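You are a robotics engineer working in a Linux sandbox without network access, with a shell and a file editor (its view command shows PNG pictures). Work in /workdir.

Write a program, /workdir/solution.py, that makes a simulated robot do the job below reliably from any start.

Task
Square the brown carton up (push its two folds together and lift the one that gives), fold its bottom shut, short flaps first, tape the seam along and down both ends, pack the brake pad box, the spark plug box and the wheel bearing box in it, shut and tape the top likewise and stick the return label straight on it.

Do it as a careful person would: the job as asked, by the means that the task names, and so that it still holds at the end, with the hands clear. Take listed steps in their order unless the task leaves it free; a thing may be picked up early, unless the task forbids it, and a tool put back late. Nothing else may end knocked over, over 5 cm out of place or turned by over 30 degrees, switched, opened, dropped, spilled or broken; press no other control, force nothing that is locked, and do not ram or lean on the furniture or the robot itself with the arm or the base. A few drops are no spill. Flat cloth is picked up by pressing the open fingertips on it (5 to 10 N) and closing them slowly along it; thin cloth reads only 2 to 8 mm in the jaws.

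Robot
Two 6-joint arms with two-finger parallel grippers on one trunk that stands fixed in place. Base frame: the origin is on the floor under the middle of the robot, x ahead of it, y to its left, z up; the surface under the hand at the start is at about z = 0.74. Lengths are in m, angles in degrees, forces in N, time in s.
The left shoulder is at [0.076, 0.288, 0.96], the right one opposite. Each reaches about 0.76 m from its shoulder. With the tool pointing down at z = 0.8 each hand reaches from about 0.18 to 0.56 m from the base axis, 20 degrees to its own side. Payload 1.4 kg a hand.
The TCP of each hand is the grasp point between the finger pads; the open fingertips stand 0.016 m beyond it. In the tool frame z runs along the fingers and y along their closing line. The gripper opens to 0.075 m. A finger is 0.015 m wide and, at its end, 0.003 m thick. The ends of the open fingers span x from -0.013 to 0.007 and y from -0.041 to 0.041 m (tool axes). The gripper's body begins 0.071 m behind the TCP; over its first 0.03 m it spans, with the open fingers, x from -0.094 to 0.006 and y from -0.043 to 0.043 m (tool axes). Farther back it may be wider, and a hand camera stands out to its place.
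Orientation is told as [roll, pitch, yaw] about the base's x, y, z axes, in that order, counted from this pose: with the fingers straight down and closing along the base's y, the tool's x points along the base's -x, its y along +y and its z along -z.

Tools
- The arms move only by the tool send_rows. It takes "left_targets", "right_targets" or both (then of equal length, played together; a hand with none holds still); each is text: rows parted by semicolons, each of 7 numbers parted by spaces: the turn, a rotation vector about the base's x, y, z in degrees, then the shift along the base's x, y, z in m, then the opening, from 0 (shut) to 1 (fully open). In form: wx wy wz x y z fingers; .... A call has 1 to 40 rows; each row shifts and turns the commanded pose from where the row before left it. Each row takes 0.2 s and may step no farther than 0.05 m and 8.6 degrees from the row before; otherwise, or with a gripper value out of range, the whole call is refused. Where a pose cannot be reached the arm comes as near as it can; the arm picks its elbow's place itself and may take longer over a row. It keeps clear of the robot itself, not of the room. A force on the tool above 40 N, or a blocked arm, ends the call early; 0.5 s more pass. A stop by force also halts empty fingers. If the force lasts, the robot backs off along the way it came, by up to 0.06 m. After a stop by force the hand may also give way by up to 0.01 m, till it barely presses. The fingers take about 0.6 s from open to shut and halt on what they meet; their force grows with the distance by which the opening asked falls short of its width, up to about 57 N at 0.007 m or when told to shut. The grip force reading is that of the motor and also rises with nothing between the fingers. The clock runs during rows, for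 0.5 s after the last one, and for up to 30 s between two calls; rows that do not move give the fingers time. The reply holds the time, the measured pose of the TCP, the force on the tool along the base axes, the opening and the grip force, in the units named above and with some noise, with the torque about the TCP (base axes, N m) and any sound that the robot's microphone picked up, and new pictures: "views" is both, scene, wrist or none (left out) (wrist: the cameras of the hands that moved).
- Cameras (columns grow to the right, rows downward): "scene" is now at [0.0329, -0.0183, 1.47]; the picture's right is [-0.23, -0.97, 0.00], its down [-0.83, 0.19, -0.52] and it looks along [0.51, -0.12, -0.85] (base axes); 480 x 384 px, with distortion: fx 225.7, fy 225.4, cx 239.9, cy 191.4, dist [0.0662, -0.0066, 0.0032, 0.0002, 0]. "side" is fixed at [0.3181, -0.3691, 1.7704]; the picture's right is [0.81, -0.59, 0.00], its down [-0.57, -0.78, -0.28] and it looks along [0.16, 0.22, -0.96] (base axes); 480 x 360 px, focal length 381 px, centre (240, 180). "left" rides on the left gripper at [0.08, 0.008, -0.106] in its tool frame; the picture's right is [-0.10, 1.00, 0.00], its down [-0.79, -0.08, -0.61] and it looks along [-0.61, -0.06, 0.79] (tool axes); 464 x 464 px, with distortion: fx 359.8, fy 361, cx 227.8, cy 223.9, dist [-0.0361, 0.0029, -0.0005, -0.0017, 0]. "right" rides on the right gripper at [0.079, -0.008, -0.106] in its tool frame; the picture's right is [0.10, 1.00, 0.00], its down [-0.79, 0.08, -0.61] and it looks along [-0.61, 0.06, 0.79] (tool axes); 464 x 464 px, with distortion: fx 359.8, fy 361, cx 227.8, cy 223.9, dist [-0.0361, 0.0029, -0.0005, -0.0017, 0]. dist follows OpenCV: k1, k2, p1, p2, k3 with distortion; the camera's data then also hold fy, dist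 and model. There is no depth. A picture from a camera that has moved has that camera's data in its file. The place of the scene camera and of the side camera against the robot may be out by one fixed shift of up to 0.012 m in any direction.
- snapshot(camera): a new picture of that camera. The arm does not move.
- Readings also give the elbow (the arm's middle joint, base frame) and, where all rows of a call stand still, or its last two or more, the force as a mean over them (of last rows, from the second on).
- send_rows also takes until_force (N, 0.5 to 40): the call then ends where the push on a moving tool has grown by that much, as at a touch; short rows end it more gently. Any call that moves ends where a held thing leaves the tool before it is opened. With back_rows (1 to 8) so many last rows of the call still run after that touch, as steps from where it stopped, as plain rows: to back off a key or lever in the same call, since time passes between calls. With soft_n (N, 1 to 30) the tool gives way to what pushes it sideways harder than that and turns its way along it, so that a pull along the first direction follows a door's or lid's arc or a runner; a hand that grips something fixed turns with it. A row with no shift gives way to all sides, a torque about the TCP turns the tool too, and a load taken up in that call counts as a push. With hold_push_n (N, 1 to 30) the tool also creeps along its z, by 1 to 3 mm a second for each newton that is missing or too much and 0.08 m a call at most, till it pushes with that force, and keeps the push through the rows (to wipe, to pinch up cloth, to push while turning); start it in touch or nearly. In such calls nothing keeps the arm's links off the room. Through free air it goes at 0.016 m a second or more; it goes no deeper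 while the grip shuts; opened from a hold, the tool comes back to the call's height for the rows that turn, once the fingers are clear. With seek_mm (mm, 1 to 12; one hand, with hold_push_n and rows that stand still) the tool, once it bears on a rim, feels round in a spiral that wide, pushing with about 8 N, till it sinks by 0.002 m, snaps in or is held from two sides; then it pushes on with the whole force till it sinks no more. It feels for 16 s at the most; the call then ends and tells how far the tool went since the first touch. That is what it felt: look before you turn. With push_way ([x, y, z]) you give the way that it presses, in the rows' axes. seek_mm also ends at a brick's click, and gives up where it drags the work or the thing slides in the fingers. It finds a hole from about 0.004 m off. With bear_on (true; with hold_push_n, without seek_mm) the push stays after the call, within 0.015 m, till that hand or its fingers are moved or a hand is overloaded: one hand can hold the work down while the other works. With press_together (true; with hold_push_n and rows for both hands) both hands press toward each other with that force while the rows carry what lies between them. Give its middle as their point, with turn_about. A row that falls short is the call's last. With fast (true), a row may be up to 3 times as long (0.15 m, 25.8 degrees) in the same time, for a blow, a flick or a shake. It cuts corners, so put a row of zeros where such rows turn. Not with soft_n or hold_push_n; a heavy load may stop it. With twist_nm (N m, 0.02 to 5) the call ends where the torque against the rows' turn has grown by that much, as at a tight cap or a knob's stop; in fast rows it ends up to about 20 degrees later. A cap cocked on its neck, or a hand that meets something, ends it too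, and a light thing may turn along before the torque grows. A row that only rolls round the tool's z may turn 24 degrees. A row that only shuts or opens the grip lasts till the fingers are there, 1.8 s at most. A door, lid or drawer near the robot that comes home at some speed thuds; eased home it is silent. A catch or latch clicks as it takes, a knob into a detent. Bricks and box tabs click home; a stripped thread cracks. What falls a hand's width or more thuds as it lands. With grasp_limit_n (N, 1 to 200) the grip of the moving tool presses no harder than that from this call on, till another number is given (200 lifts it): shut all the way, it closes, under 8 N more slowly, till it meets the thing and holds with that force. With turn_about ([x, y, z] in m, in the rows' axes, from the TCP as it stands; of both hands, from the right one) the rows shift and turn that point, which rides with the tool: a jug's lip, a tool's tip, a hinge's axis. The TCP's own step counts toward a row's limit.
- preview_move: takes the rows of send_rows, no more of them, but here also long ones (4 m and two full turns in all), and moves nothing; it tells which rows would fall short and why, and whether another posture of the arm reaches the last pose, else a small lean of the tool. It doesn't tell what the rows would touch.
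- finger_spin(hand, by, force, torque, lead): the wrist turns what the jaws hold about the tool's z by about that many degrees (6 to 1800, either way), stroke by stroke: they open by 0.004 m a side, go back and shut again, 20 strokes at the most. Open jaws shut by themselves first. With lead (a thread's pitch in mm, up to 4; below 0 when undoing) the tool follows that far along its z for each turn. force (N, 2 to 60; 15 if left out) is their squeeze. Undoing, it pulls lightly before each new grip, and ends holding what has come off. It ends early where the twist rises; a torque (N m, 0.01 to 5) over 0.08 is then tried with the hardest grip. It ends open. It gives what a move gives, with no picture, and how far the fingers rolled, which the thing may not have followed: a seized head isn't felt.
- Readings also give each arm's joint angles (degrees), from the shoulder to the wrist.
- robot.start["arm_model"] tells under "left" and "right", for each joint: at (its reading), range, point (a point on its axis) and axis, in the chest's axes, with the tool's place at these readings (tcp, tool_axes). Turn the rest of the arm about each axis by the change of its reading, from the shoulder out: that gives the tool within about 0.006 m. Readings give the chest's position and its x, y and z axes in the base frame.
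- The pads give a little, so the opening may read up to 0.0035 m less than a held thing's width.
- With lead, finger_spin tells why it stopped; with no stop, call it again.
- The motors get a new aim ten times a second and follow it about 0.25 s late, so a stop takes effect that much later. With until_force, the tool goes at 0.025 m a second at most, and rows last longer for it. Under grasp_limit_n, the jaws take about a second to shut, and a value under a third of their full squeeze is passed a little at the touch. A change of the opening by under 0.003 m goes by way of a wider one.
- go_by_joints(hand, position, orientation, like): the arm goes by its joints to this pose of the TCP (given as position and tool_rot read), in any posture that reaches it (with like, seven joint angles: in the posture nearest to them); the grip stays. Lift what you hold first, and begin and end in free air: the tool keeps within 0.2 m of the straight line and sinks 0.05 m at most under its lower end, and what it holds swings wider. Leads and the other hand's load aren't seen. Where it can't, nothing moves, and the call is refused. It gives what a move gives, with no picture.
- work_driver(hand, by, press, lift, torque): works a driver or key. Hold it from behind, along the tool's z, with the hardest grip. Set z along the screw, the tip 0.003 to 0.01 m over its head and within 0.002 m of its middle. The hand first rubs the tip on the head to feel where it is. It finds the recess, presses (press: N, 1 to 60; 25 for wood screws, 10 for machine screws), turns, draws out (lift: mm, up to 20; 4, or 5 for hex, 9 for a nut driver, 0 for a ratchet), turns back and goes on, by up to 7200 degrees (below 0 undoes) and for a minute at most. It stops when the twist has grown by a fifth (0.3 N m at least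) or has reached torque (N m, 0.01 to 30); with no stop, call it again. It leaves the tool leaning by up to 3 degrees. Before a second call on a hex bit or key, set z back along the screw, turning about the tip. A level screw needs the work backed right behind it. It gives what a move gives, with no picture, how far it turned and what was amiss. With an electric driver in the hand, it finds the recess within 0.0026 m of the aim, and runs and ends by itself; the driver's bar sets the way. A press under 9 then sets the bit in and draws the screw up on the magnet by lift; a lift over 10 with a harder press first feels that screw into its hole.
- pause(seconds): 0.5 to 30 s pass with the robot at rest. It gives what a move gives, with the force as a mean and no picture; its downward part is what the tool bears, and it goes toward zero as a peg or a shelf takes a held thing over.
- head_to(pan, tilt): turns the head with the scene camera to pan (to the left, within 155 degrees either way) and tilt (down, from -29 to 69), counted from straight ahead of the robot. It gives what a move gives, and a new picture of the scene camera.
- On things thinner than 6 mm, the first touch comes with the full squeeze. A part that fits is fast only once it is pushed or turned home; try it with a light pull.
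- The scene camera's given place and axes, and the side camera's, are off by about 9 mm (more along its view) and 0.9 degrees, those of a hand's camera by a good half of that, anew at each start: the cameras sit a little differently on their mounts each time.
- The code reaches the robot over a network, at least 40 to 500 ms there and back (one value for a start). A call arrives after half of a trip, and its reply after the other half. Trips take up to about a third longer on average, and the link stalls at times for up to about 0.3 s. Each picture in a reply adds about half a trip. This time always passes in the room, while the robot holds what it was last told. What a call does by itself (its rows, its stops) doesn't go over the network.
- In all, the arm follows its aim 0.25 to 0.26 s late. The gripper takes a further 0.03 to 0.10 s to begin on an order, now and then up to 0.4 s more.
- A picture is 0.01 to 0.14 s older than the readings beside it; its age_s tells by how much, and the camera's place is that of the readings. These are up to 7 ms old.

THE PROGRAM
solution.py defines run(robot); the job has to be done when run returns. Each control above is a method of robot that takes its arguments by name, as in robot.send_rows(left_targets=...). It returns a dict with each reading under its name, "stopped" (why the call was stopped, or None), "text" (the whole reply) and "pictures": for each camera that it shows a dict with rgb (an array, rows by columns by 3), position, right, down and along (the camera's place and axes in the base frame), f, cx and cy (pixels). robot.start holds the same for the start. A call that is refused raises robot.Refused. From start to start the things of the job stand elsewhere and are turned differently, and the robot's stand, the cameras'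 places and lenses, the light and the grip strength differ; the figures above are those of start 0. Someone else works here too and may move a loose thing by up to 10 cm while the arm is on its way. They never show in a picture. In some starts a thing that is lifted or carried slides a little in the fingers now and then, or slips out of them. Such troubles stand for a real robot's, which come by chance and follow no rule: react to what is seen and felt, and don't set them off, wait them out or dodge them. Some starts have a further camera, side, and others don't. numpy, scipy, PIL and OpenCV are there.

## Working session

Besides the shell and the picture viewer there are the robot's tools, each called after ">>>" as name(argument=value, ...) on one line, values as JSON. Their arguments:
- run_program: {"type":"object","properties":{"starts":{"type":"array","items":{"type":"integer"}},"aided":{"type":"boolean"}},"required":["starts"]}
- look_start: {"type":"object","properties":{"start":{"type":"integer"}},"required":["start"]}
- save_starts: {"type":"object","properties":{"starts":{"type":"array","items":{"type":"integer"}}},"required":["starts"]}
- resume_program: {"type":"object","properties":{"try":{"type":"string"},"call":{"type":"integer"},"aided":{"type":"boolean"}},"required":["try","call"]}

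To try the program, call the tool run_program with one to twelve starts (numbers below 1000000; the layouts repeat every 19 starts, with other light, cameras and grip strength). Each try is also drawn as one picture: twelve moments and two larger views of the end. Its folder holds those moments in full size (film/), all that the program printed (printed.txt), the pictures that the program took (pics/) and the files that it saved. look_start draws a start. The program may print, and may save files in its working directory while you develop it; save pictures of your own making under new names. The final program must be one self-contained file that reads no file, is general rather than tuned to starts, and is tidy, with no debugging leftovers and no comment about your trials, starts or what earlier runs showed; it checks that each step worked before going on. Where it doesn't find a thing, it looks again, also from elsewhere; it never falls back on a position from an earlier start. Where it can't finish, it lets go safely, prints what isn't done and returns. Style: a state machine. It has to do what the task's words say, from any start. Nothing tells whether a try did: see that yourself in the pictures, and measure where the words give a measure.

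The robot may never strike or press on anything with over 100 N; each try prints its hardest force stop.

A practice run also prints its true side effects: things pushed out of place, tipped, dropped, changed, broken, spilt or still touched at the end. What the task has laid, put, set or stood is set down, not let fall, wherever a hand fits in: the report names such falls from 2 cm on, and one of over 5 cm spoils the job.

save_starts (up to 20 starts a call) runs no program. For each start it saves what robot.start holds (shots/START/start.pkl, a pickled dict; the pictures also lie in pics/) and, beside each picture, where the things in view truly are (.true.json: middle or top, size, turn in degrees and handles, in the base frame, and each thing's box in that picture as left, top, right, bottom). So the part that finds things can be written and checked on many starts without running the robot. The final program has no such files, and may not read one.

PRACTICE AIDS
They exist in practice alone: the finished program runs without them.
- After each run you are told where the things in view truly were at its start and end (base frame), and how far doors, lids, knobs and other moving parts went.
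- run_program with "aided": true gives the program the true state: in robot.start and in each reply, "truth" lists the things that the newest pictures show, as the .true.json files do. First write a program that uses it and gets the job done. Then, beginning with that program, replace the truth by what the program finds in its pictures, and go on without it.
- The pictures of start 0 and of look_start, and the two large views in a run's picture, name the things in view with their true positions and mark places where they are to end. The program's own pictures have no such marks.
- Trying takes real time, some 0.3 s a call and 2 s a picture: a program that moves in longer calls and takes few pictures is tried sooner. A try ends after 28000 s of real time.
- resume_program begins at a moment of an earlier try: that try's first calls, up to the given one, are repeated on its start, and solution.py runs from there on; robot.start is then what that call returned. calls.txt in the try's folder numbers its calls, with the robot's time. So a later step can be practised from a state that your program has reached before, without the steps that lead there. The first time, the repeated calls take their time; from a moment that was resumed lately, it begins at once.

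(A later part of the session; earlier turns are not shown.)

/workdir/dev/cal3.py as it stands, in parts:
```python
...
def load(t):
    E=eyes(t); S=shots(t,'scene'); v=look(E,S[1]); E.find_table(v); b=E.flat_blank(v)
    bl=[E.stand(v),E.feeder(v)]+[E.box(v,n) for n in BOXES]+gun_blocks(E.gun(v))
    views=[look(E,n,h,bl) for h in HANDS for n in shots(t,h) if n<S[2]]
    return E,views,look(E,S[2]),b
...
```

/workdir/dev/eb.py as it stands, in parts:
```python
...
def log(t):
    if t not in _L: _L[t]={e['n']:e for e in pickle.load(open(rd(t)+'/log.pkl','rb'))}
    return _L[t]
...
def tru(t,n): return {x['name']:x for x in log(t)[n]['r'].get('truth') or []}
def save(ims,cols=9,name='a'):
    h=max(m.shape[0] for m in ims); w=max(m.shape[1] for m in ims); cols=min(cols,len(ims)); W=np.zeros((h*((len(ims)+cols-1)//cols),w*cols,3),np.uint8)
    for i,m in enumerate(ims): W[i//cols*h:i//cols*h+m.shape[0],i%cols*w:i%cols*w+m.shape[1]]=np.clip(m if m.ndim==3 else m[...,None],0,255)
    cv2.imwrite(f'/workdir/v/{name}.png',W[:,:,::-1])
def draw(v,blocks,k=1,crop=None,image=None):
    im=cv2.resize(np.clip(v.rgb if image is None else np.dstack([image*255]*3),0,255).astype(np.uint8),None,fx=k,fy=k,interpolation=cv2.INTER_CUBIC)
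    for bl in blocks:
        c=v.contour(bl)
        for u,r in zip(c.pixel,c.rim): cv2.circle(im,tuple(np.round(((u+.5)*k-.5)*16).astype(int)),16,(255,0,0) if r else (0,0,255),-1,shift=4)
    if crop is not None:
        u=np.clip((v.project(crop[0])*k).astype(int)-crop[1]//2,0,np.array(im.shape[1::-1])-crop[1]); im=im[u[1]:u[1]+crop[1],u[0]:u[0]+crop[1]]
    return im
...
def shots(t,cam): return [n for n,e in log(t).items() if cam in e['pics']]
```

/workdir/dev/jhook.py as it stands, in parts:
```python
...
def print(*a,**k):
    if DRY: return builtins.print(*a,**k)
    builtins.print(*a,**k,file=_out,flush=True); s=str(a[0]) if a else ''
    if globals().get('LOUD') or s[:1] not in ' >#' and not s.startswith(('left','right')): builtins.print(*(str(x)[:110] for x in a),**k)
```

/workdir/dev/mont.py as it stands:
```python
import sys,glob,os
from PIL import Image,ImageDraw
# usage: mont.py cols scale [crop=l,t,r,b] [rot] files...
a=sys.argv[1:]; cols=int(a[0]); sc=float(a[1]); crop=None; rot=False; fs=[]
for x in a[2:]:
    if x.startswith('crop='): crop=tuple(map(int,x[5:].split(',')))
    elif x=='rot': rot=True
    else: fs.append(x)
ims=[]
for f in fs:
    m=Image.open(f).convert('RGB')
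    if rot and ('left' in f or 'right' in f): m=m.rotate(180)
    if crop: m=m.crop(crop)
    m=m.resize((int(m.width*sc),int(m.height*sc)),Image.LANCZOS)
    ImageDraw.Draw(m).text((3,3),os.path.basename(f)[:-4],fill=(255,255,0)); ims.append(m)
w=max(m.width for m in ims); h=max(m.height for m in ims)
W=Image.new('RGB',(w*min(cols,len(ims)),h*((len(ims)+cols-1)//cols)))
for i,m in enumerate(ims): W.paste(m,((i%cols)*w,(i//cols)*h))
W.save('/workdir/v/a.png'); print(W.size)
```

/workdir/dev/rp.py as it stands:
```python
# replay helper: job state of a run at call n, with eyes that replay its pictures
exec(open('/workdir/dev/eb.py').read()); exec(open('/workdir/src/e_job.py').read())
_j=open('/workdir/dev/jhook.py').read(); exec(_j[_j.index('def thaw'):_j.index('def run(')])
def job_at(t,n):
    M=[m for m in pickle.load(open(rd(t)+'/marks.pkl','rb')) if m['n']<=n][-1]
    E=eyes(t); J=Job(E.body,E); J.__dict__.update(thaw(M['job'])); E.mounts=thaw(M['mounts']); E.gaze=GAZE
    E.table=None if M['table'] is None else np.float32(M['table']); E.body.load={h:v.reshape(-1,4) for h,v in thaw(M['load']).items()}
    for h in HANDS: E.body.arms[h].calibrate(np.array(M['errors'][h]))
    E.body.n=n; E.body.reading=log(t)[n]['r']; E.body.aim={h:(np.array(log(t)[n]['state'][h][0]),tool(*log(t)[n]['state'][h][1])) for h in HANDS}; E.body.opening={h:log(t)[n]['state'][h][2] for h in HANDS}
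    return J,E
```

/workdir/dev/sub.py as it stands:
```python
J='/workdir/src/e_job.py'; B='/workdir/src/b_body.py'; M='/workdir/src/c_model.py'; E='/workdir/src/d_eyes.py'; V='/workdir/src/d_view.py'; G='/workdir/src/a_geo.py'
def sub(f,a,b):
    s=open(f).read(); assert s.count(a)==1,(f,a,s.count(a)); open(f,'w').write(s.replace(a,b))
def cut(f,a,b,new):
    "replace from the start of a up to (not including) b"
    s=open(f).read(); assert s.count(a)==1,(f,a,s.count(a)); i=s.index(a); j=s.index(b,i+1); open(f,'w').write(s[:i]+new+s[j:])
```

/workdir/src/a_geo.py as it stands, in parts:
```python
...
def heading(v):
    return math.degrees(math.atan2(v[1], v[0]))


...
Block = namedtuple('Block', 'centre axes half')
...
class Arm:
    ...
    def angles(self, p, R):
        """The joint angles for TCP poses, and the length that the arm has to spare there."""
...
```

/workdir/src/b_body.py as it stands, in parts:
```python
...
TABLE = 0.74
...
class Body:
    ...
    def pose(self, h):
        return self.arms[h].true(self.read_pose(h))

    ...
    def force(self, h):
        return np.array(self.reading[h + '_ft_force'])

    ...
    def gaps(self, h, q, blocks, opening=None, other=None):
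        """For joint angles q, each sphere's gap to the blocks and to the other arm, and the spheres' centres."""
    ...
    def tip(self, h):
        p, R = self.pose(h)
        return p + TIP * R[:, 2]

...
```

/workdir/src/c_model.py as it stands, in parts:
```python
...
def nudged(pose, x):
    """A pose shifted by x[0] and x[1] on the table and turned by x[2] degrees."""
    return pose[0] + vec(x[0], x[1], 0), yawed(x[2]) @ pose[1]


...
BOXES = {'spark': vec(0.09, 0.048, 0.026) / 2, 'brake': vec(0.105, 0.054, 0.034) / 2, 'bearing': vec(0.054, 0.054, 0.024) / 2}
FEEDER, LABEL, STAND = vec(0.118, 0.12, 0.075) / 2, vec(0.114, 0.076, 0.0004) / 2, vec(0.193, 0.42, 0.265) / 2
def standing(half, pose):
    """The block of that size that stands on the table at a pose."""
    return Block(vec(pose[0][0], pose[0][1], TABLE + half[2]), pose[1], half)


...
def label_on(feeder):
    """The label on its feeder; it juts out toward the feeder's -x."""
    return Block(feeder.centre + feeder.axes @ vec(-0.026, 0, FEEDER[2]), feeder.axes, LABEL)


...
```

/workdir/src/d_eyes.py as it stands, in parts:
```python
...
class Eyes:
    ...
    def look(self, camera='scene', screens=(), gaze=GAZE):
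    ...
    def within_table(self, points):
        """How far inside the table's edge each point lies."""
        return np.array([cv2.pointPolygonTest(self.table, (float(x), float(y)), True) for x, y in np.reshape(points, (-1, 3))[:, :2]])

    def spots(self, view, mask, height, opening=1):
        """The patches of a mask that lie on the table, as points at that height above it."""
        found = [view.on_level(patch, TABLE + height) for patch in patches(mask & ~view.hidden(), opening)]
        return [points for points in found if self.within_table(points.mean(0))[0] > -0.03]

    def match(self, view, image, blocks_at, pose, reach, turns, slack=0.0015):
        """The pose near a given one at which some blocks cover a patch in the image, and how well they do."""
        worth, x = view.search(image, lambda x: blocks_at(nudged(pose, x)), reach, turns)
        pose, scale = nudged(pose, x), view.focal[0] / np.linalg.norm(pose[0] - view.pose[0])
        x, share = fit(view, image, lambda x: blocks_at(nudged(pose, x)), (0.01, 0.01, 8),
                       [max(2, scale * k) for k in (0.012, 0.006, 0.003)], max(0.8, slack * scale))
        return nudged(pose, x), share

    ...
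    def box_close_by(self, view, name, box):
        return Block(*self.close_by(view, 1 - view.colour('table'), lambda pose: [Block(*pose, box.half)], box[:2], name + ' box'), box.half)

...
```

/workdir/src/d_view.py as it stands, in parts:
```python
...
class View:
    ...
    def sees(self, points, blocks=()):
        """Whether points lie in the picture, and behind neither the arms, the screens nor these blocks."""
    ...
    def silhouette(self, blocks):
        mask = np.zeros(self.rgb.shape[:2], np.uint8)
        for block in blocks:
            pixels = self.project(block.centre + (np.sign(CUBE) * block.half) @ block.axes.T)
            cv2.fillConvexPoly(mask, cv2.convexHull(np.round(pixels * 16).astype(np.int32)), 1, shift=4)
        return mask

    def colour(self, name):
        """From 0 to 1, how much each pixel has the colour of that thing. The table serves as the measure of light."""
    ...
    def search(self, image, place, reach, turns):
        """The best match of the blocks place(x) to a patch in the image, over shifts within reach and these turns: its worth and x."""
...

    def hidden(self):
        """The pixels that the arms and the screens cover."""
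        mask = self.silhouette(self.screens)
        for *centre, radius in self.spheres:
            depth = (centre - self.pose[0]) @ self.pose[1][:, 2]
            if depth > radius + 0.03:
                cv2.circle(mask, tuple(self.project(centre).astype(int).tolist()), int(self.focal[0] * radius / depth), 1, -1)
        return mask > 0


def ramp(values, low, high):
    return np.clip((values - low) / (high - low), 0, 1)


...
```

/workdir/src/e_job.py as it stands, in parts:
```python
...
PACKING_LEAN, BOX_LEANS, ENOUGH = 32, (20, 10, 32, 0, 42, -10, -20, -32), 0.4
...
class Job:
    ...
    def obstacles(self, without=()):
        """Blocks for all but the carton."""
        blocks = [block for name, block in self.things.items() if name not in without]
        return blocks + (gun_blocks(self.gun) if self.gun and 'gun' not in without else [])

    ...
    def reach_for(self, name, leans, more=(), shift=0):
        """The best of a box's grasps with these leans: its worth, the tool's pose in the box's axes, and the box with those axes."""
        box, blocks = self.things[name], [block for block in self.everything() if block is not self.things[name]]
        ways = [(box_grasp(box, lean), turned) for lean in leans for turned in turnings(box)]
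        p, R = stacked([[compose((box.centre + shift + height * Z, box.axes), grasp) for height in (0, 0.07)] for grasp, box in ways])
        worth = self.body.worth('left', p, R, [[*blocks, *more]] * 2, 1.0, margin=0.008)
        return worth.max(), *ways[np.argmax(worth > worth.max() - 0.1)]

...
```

```bash
cd /workdir; cat > dev/cb.py <<'E'
exec(open('/workdir/dev/rp.py').read())
import os
S=[]
for d in sorted(glob.glob('/workdir/runs/10[01]_*')+glob.glob('/workdir/runs/09[89]_*')):
    t=os.path.basename(d)
    if not os.path.exists(d+'/marks.pkl'): continue
    M=pickle.load(open(d+'/marks.pkl','rb'))
    for n in shots(t,'left'):
        m=[m for m in M if m['n']<n][-1]
        if m['state'] not in('pack','clear'): continue
        J,E=job_at(t,m['n']); v=look(E,n,'left'); tip=E.body.tip('left')
        c=[(np.linalg.norm((b.centre-tip)[:2]),k) for k,b in J.things.items() if k in BOXES]
        if not c or min(c)[0]>0.09: continue
        S.append((t,n,min(c)[1],v,J.things[min(c)[1]],E))
print(len(S))
E
cat > /tmp/t.py <<'E'
exec(open('/workdir/dev/cb.py').read())
ims=[]
for t,n,name,v,box,E in S:
    print(t,n,name,end=' ')
    try: b=E.box_close_by(v,name,box)
    except Unseen: b=box
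    if len(ims)<48 and (t,name) not in [(x[0],x[2]) for x in S[:[id(s[3]) for s in S].index(id(v))]]:
        ims+= [draw(v,[[b]],1,(box.centre,230)),draw(v,[[b]],1,(box.centre,230),1-v.colour('table'))]
save(ims,8)
E
python3 /tmp/t.py 2>&1 | tail -70 | cut -c1-80
```

```text
098_start10 363 brake    close brake box 0.73 -0.003
098_start10 388 bearing    close bearing box 0.95 -0.005
098_start11 44 spark    close spark box 0.88 -0.003
098_start12 44 spark    close spark box 1.0 -0.001
098_start2 44 spark    close spark box 1.0 -0.002
098_start5 44 brake    close brake box 0.83 -0.009
098_start5 57 brake    close brake box 0.81 -0.008
098_start7 44 spark    close spark box 1.0 -0.002
098_start7 66 brake    close brake box 1.0 -0.005
100_start0 44 brake    close brake box 0.92 -0.006
100_start0 66 bearing    close bearing box 1.0 -0.005
100_start11 61 spark    close spark box 0.89 -0.003
100_start11 88 brake    close brake box 1.0 -0.001
100_start11 337 spark    close spark box 1.0 -0.005
100_start11 362 brake    close brake box 1.0 -0.005
100_start11 379 brake    close brake box 1.0 -0.008
100_start11 404 bearing    close bearing box 1.0 -0.004
100_start13 44 brake    close brake box 0.82 -0.006
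100_start13 90 spark    close spark box 1.0 -0.004
100_start15 44 spark    close spark box 0.96 -0.001
100_start15 72 bearing    close bearing box 1.0 -0.002
100_start18 61 brake    close brake box 0.98 -0.004
100_start18 94 spark    close spark box 0.26 -0.003
100_start18 102 spark    close spark box 0.25 -0.003
100_start18 110 spark    close spark box 0.26 -0.003
100_start18 118 spark    close spark box 0.25 -0.003
100_start2 44 spark    close spark box 1.0 -0.002
100_start4 63 spark    close spark box 1.0 -0.001
100_start7 61 spark    close spark box 1.0 -0.002
100_start7 88 brake    close brake box 1.0 -0.006
101_start19 46 brake    close brake box 0.92 -0.006
101_start19 67 bearing    close bearing box 1.0 -0.004
101_start19 366 spark    close spark box 0.33 -0.002
101_start19 374 spark    close spark box 0.96 -0.004
101_start19 390 spark    close spark box 0.99 -0.004
101_start19 415 brake    close brake box 1.0 -0.003
101_start19 440 bearing    close bearing box 1.0 -0.006
101_start20 62 brake    close brake box 1.0 -0.006
101_start20 296 spark    close spark box 1.0 -0.002
101_start20 321 brake    close brake box 0.89 -0.003
101_start20 346 bearing    close bearing box 1.0 -0.005
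101_start22 46 brake    close brake box 1.0 -0.006
101_start22 310 spark    close spark box 0.88 -0.001
101_start22 335 brake    close brake box 1.0 -0.002
101_start22 360 bearing    close bearing box 0.27 -0.004
101_start22 368 bearing    close bearing box 0.17 -0.004
101_start22 376 bearing    close bearing box 0.19 -0.004
101_start22 384 bearing    close bearing box 0.24 -0.004
101_start22 392 bearing    close bearing box 0.21 -0.004
101_start23 58 spark    close spark box 0.98 -0.002
101_start24 77 brake    close brake box 0.88 -0.005
101_start25 63 spark    close spark box 1.0 -0.003
101_start26 68 spark    close spark box 1.0 -0.001
101_start26 89 brake    close brake box 1.0 -0.004
101_start26 370 spark    close spark box 1.0 -0.0
101_start26 395 brake    close brake box 1.0 -0.002
101_start26 420 bearing    close bearing box 0.96 -0.005
101_start28 329 spark    close spark box 1.0 -0.003
101_start28 373 spark    close spark box 1.0 -0.003
101_start28 418 spark    close spark box 1.0 -0.003
101_start28 472 spark    close spark box 1.0 -0.002
101_start31 46 spark    close spark box 1.0 -0.001
101_start31 61 spark    close spark box 1.0 -0.001
101_start35 75 bearing    close bearing box 1.0 0.0
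101_start35 88 bearing    close bearing box 1.0 -0.0
101_start35 101 bearing    close bearing box 1.0 0.0
101_start35 113 bearing    close bearing box 1.0 0.0
101_start35 126 bearing    close bearing box 1.0 0.0
101_start37 63 brake    close brake box 0.17 -0.002
101_start37 83 spark    close spark box 0.69 -0.002
```

View /workdir/v/a.png

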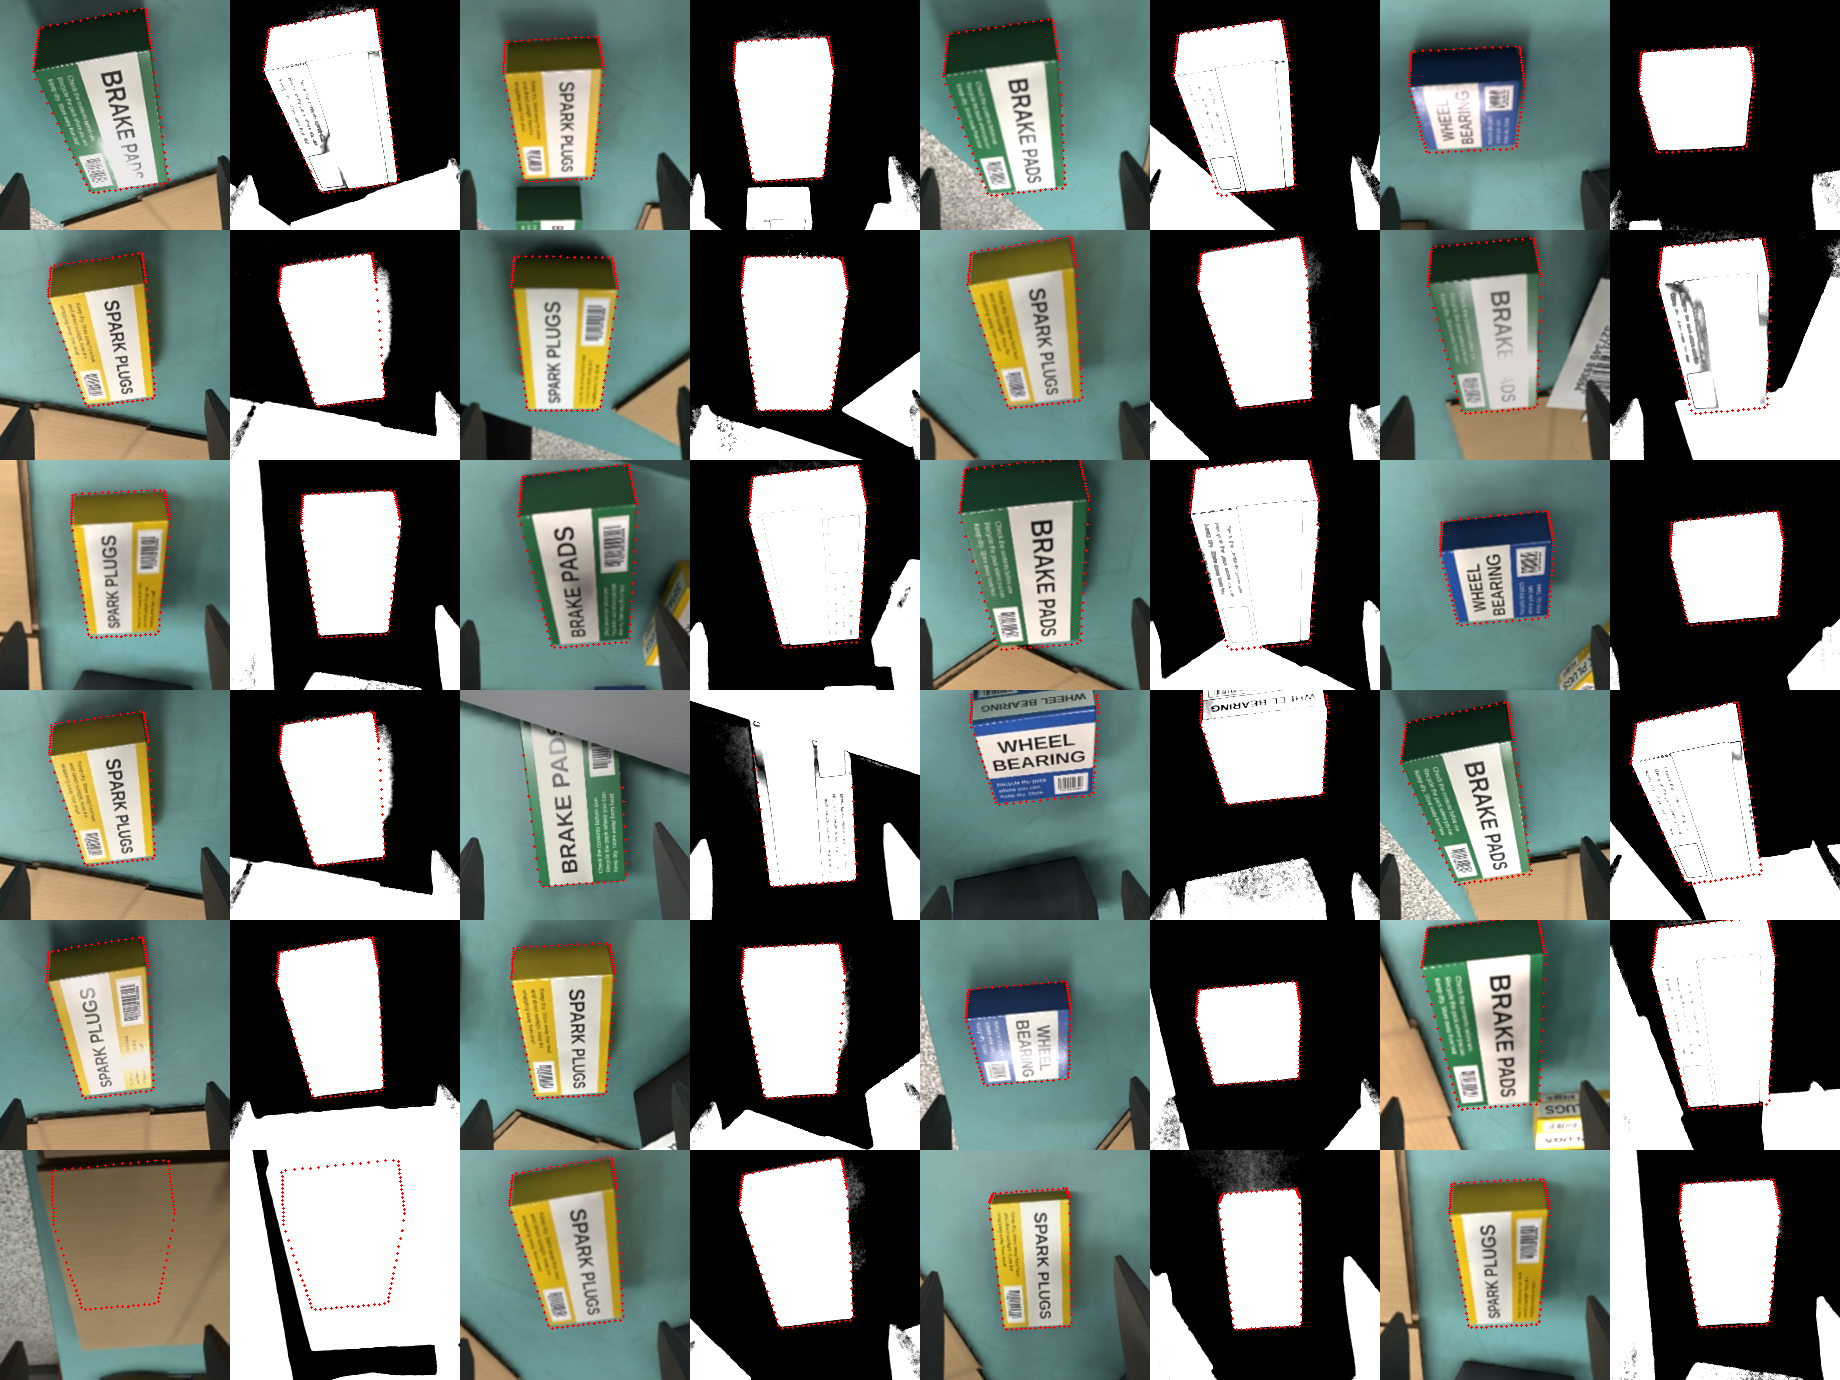

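```bash
cd /workdir; cat > /tmp/t.py <<'E'
exec(open('/workdir/dev/cb.py').read())
ims=[]
for t,n,name,v,box,E in S:
    if (t,n) not in [('101_start22',360),('101_start19',366),('101_start19',374),('101_start37',63),('101_start37',83),('098_start10',363)]: continue
    image=1-v.colour('table'); f=lambda pose:[Block(*pose,box.half)]
    w,x=v.search(image,lambda x:f(nudged(box[:2],x)),0.035,range(-12,13,6)); print(t,n,w,x, box.centre, [(k,T['centre']) for k,T in tru(t,n).items() if name in k])
    ims+= [draw(v,[[box]],1),draw(v,[f(nudged(box[:2],x))],1,None,image)]
save(ims,4)
E
python3 /tmp/t.py 2>&1 | tail -70 | cut -c1-200
```

```text
74
098_start10 363 0.44593867659568787 [-0.0146  0.0009  0.    ] [0.3621 0.2828 0.757 ] [('brake pad box', [0.355, 0.28, 0.757])]
101_start19 366 0.08944223076105118 [  0.0203   0.008  -12.    ] [0.4976 0.1207 0.753 ] [('spark plug box', [0.503, 0.131, 0.753])]
101_start19 374 0.7833414673805237 [-0.0023  0.0022  0.    ] [0.4976 0.1207 0.753 ] [('spark plug box', [0.503, 0.131, 0.753])]
101_start22 360 0.1104455217719078 [ -0.01     0.0343 -12.    ] [0.502  0.1941 0.752 ] [('wheel bearing box', [0.501, 0.193, 0.752])]
101_start37 63 0.21900339424610138 [-0.0176  0.0327 -6.    ] [0.3987 0.052  0.757 ] [('brake pad box', [0.4, 0.101, 0.757])]
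101_start37 83 0.599357008934021 [-0.0079  0.0077  6.    ] [0.508  0.0769 0.753 ] [('spark plug box', [0.509, 0.067, 0.753])]
```

View /workdir/v/a.png

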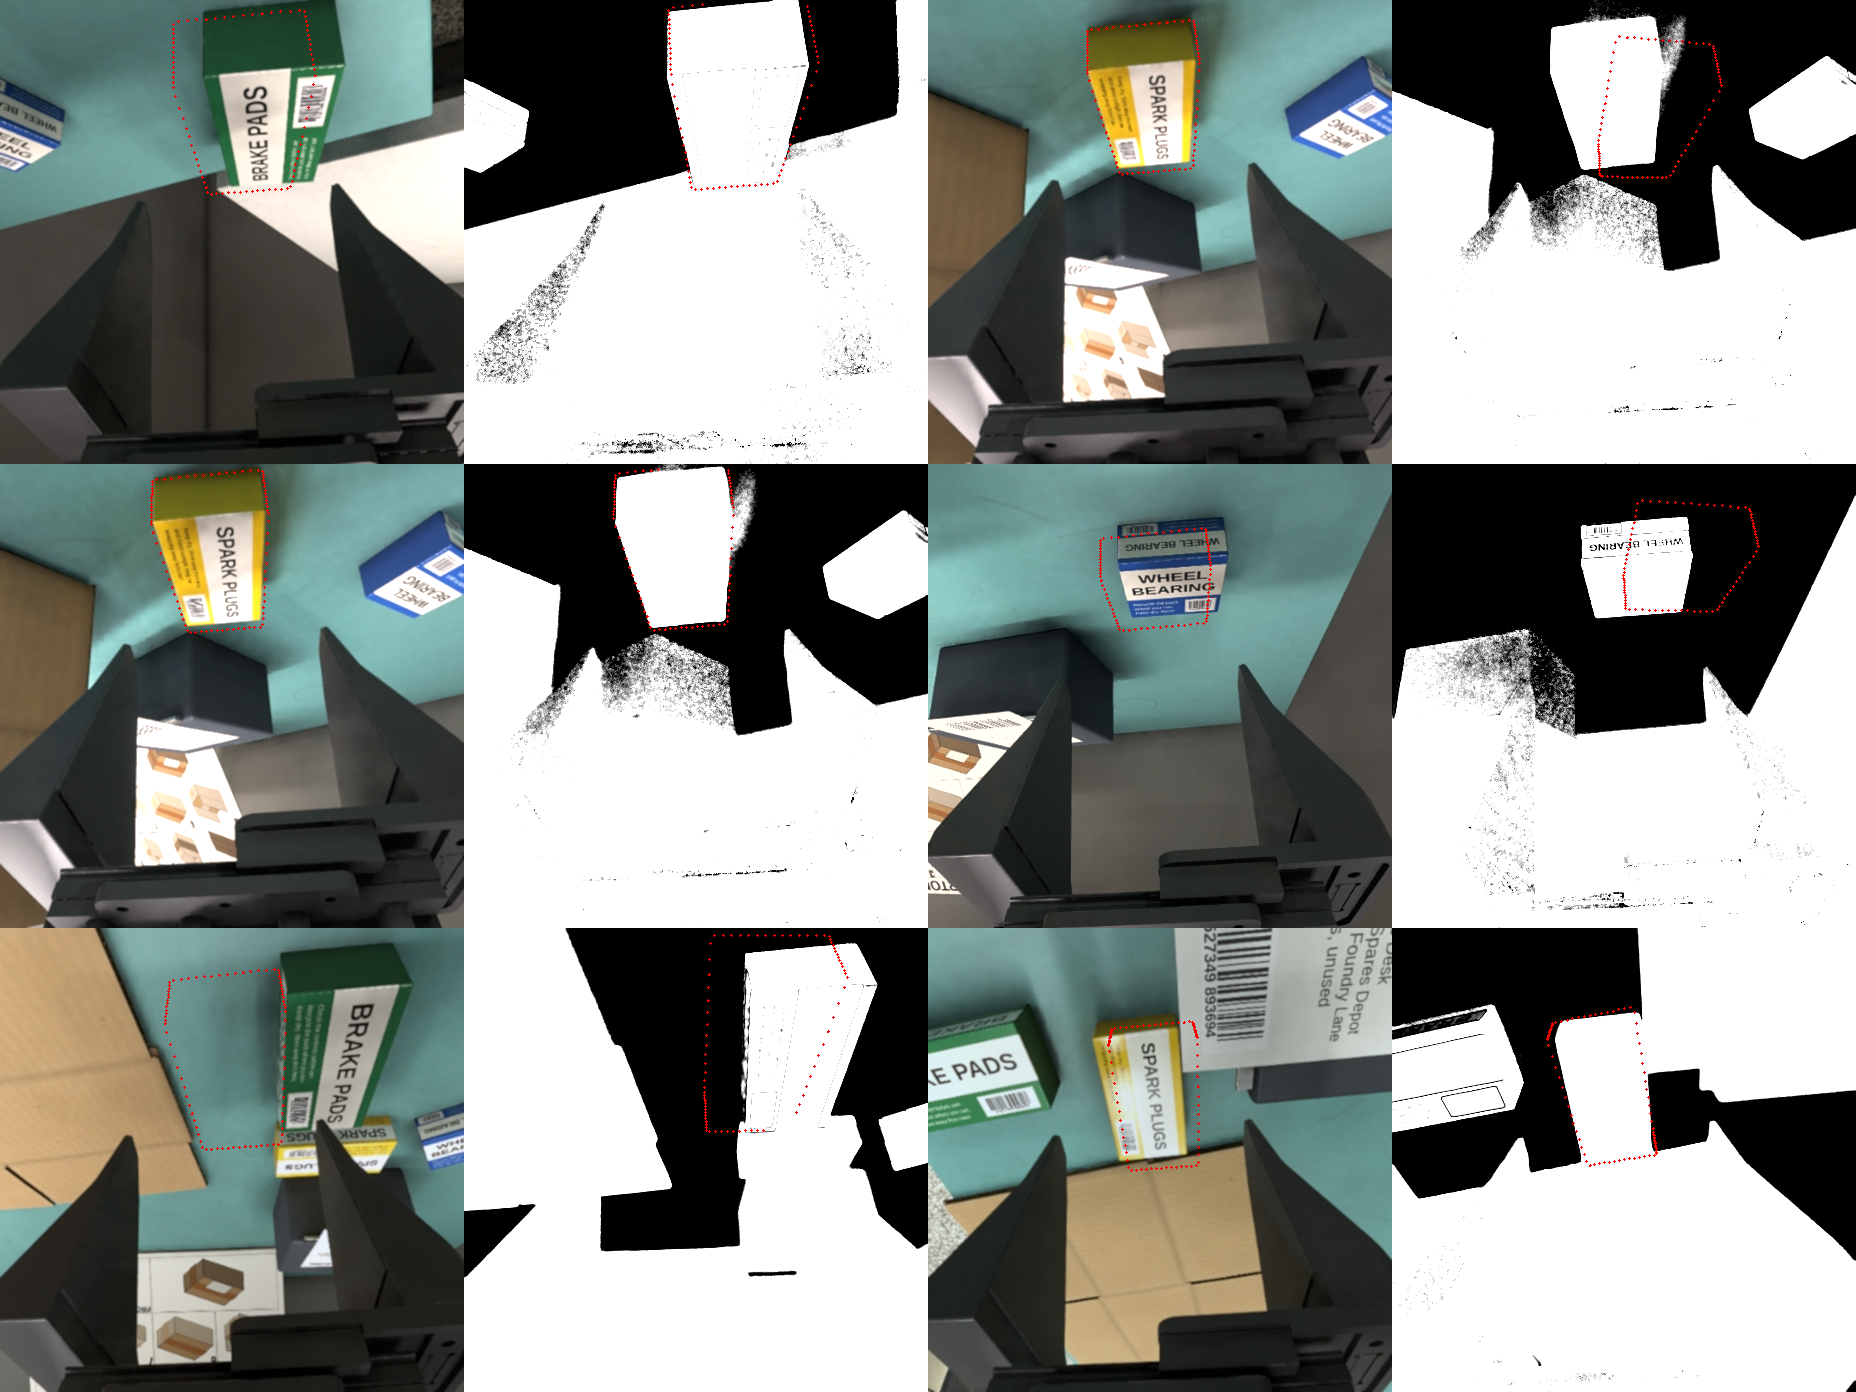

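```bash
cd /workdir; cp -r src src_101; cat > /tmp/t.py <<'E'
exec(open('/workdir/dev/rp.py').read())
J,E=job_at('101_start22',358); v=look(E,360,'left'); print('hidden share',v.hidden().mean(), v.silhouette(v.screens).mean())
E
python3 /tmp/t.py; cat > /tmp/p.py <<'E'
exec(open('/workdir/dev/sub.py').read())
cut(V,'    def hidden(self):','\n\ndef ramp','''    def hidden(self):
        """The pixels in which the arms or the screens stand before the table."""
        grid = np.mgrid[1:self.rgb.shape[1]:3, 1:self.rgb.shape[0]:3].T
        rays = self.rays(grid.reshape(-1, 2).astype(float))
        seen = self.sees(self.pose[0] + rays * (self.pose[0][2] - TABLE) / np.maximum(-rays[:, 2:], 0.1))
        return cv2.resize(np.uint8(seen.reshape(grid.shape[:2])), self.rgb.shape[1::-1], interpolation=cv2.INTER_NEAREST) == 0
''')
E
python3 /tmp/p.py; python3 /tmp/t.py; for s in 31 35; do echo "=== $s"; cut -c1-190 runs/101_start$s/dev.txt | tail -24; done; python3 dev/mont.py 4 1 runs/101_start23/c0{42,77,91}_scene.png runs/101_start23/c143_scene.png runs/101_start31/c042_scene.png $(ls runs/101_start31/*scene.png | tail -1) runs/101_start35/c042_scene.png $(ls runs/101_start35/*scene.png | tail -1)
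```

```text
hidden share 0.6942256242568371 0.4638915725326992
hidden share 0.33612793549346015 0.4638915725326992
=== 31
## 0 survey
   calibrated 16 1.0 1.5 0
   vs|feeder [ 264 -894] -1|spark [ 9 -1] 3|brake [10 -2] -3|bearing [ 9 -1] 0|gun [10  2] 1|blank [ 9 -1] 1
## 44 clear
   close spark box 1.0 -0.001
Trouble in clear: the hand missed the spark box ['clear:1616', 'free_box:2016', 'pick_box:2030'].
## 52 recover
## 59 clear
   close spark box 1.0 -0.001
   aside spark [0.5   0.14  0.753] 0.9
Trouble in clear: a move was cut short: stopped in row 2 (left hand): the arm was blocked (hand on something outside); the commanded pose is now the measured one ['track:318', 'follow:2358',
## 74 recover
   aside spark [0.5   0.14  0.753] 0.9
Trouble in recover: a move was cut short: stopped in row 1 (left hand): the arm was blocked (hand on something outside); the commanded pose is now the measured one ['track:318', 'follow:2358
   aside spark [0.5   0.14  0.753] 0.9
Trouble in recover: a move was cut short: stopped in row 2 (left hand): the arm was blocked (hand on something outside); the commanded pose is now the measured one ['track:318', 'follow:2358
   aside spark [0.5   0.14  0.753] 0.9
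Trouble in recover: a move was cut short: stopped in row 2 (left hand): the arm was blocked (hand on something outside); the commanded pose is now the measured one ['track:318', 'follow:2358
   aside spark [0.5   0.14  0.753] 0.9
Trouble in recover: a move was cut short: stopped in row 3 (left hand): the arm was blocked (hand on something outside); the commanded pose is now the measured one ['track:318', 'follow:2358
=== 35
   rest [ 0.45 -0.62  0.77] 34.99999999999999 0.79
   close tape gun 0.99 -0.001
   in hand [-0.0021  0.0011 -0.0046 -0.9303 -1.8349] 0.71
   loosen [0.3   0.26  0.764] [0.    0.035 0.   ] 0.6950000000000001
   close bearing box 1.0 0.0
Trouble in clear: a move was cut short: stopped in row 1 (left hand): the force on the tool passed its limit at 42 N (the readings are from after the stop); the command ['track:318', 'follow
## 79 recover
## 86 clear
   close bearing box 1.0 -0.0
Trouble in clear: a move was cut short: stopped in row 1 (left hand): the force on the tool passed its limit at 44 N (the readings are from after the stop); the command ['track:318', 'follow
## 92 recover
## 99 clear
   close bearing box 1.0 0.0
Trouble in clear: a move was cut short: stopped in row 2 (left hand): the force on the tool passed its limit at 40 N (the readings are from after the stop); the command ['track:318', 'follow
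## 104 recover
## 111 clear
   close bearing box 1.0 0.0
Trouble in clear: a move was cut short: stopped in row 1 (left hand): the force on the tool passed its limit at 42 N (the readings are from after the stop); the command ['track:318', 'follow
## 117 recover
## 124 clear
   close bearing box 1.0 0.0
Trouble in clear: a move was cut short: stopped in row 1 (left hand): the force on the tool passed its limit at 41 N (the readings are from after the stop); the command ['track:318', 'follow
## 130 recover
## 137 clear
(1920, 768)
```

View /workdir/v/a.png

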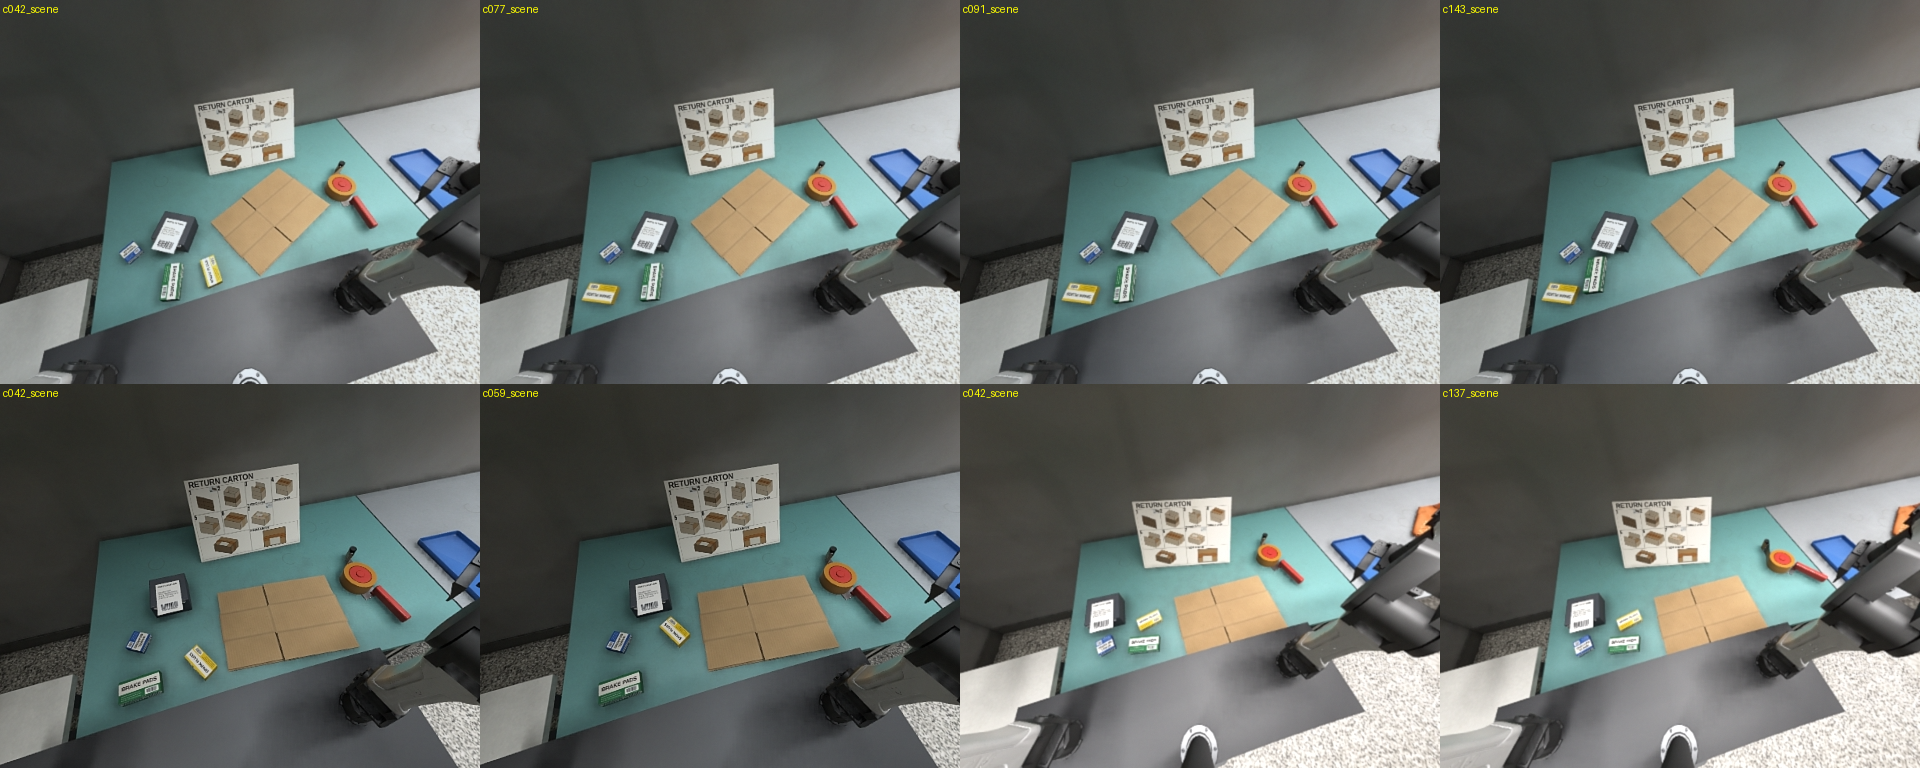

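```bash
cd /workdir; cat > /tmp/t.py <<'E'
exec(open('/workdir/dev/rp.py').read())
t='101_start31'; J,E=job_at(t,44); n=max(k for k in shots(t,'scene') if k<=44); print(n,shots(t,'scene')); v=look(E,n); print(J.things['feeder'].centre)
image = cv2.morphologyEx(v.colour('white'), cv2.MORPH_CLOSE, np.ones((3, 3))); ims=[]
for points in E.spots(v, cv2.dilate(v.colour('dark'), np.ones((3, 3))) > 0.5, 0.06, 3):
    pose, share = E.match(v, image, lambda pose: [label_on(standing(FEEDER, pose))], (points.mean(0), np.eye(3)), 0.05, range(-70, 71, 7))
    print(len(points),points.mean(0),E.within_table(points.mean(0)),share)
save([draw(v,[[J.things['feeder']]],2),draw(v,[],2,None,v.colour('dark')*.5+image)],2)
t='101_start35'; J,E=job_at(t,86); b=J.things['bearing']; print(b.centre,heading(b.axes[:,0]),J.reach_for('bearing',BOX_LEANS)[0]); print(tru(t,86)['wheel bearing box'])
for n in range(87,93):
    r=log(t)[n]['r']; E.body.reading=r; p,R=E.body.pose('left'); q=E.body.arms['left'].angles(p,R)[0]; g,c=E.body.gaps('left',q,J.obstacles(['bearing']),1.0,False)
    print(n,p,R[:,2].round(2),R[:,0].round(2),np.degrees(q).round(),E.body.force('left').round(),r['left_ft_torque'],g.min().round(3),g.argmin(),c[g.argmin()].round(3))
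E
python3 /tmp/t.py; grep -n "def hand_spheres" -A22 src/a_geo.py; grep -n "def spheres" -A16 src/a_geo.py; sed -n 88,93p runs/101_start35/calls.txt | cut -c1-300
```

```text
42 [5, 6, 41, 42, 59]
[ 0.7754 -0.8041  0.7775]
878 [ 0.8426 -0.8132  0.8   ] [0.034] 0.5357142857142857
853 [0.5156 0.0856 0.8   ] [0.2677] 1.0
439 [ 0.427  -0.5177  0.8   ] [0.2456] 0.35714285714285715
418 [ 0.2957 -0.5722  0.8   ] [0.1141] 0.2857142857142857
249 [ 0.1649 -0.4952  0.8   ] [-0.0168] 0.0
196 [ 0.6637 -0.1293  0.8   ] [0.2313] 0.5178571428571429
175 [0.181  0.2157 0.8   ] [-0.0101] 0.0
96 [0.2588 0.2057 0.8   ] [0.0677] 0.19642857142857142
66 [ 0.2349 -0.1989  0.8   ] [0.0492] 0.0
[0.3008 0.2675 0.752 ] -72.9668464557079 0.5280335597853671
{'name': 'wheel bearing box', 'centre': [0.3, 0.273, 0.752], 'size': [0.054, 0.054, 0.024], 'yaw': 107.0, 'tilt': 0, 'foot_top_z': [0.74, 0.764]}
87 [0.3053 0.2523 0.8564] [ 0.14 -0.49 -0.86] [ 0.22 -0.83  0.51] [ 18.   4. 129.  48. -30.  86.] [0. 0. 0.] [0.02, -0.01, 0.0] 0.027 1 [0.343 0.262 0.843]
88 [0.3053 0.2523 0.8564] [ 0.14 -0.49 -0.86] [ 0.22 -0.83  0.51] [ 18.   4. 129.  48. -30.  86.] [0. 0. 0.] [0.02, -0.01, 0.0] 0.027 1 [0.343 0.262 0.843]
89 [0.2976 0.2793 0.8282] [ 0.17 -0.54 -0.82] [ 0.23 -0.79  0.57] [ 28.  14. 130.  43. -34.  77.] [-0. -1.  4.] [-0.01, -0.11, 0.01] 0.015 3 [0.337 0.282 0.82 ]
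90 [0.297  0.2791 0.8247] [ 0.21 -0.59 -0.78] [ 0.21 -0.75  0.62] [ 30.  17. 131.  40. -38.  74.] [-7.  5. 18.] [0.26, -0.56, 0.28] 0.015 3 [0.337 0.282 0.818]
91 [0.3017 0.274  0.8185] [ 0.25 -0.63 -0.73] [ 0.19 -0.71  0.68] [ 30.  21. 132.  35. -42.  74.] [-14.  12.  34.] [0.43, -1.03, 0.52] 0.009 3 [0.342 0.277 0.813]
92 [0.3124 0.2714 0.823 ] [ 0.3  -0.66 -0.69] [ 0.13 -0.68  0.72] [ 30.  22. 131.  32. -46.  73.] [2. 1. 1.] [0.02, -0.16, -0.02] -0.0 1 [0.351 0.28  0.814]
96:def hand_spheres(opening):
97-    """Spheres (x, y, z, radius) that cover the gripper, in tool axes. The fingertips come first."""
98-    gap = 0.0375 * opening
99-    finger = [(-0.007, 0.001, 0.012, 0.004), (0.002, 0.001, 0.012, 0.004), (-0.017, 0.003, -0.002, 0.005),
100-              (0.001, 0.003, -0.002, 0.005), (-0.032, 0.005, -0.018, 0.007), (-0.016, 0.005, -0.018, 0.007),
101-              (0.0, 0.006, -0.018, 0.007), (-0.048, 0.008, -0.035, 0.009), (-0.025, 0.009, -0.035, 0.01),
102-              (-0.003, 0.011, -0.035, 0.011), (-0.072, 0.016, -0.058, 0.014), (-0.04, 0.018, -0.057, 0.016),
103-              (-0.007, 0.02, -0.057, 0.016)]
104-    spheres = [(x, s * (gap + y), z, r) for x, y, z, r in finger for s in (1, -1)]
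105-    spheres += [(x, y, -0.083, 0.016) for x in (-0.08, -0.044, -0.008) for y in (-0.029, 0, 0.029)]
106-    spheres += [(-0.044, 0, z, 0.034) for z in (-0.11, -0.14, -0.17)]
107-    spheres += [(x, 0, -0.117, 0.009) for x in (0.005, 0.02, 0.035, 0.05, 0.065)] + [(0.087, 0, -0.113, 0.021)]
108-    return np.array(spheres)
109-
110-
111-class Arm:
112-    """Closed-form kinematics of one arm, derived from the model that the robot gives.
113-
114-    Angles (radians): heading, lean of the upper arm, elbow, wrist pitch, wrist swing and wrist roll.
115-    """
116-    JOINTS = [0, 1, 3, 4, 5, 6]
117-    STIFFNESS = vec(80, 80, 80, 12, 12, 12)
118-    MOST_LEAD = 0.047
215:    def spheres(self, q, carried):
216-        """Centres and radii of spheres that cover the arm and what is fixed to its tool."""
217-        p, R, points, axes = self.chain(q)
218-        _, shoulder, middle, end, wrist, _ = (points[..., i, :] for i in range(6))
219-        top = axes[..., 4, :]
220-        links = [wrist + 0.04 * top, wrist + 0.07 * top, end + 0.05 * top, end]
221-        links += [middle + k * (end - middle) for k in (0.8, 0.6, 0.4, 0.2, 0.0)]
222-        links += [shoulder + k * (middle - shoulder) for k in (0.75, 0.5, 0.25, 0.0)]
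223-        on_tool = p[..., None, :] + carried[:, :3] @ np.swapaxes(R, -1, -2)
224-        radii = np.r_[carried[:, 3], 0.036, 0.036, 0.032, 0.045, [0.043] * 4, 0.06, [0.045] * 3, 0.06]
225-        return np.concatenate([on_tool, np.stack(links, -2)], -2), radii
88 184.2 s snapshot
89 186.4 s send_rows
90 188.0 s send_rows
91 189.4 s send_rows
92 190.8 s send_rows
93 192.0 s send_rows
```

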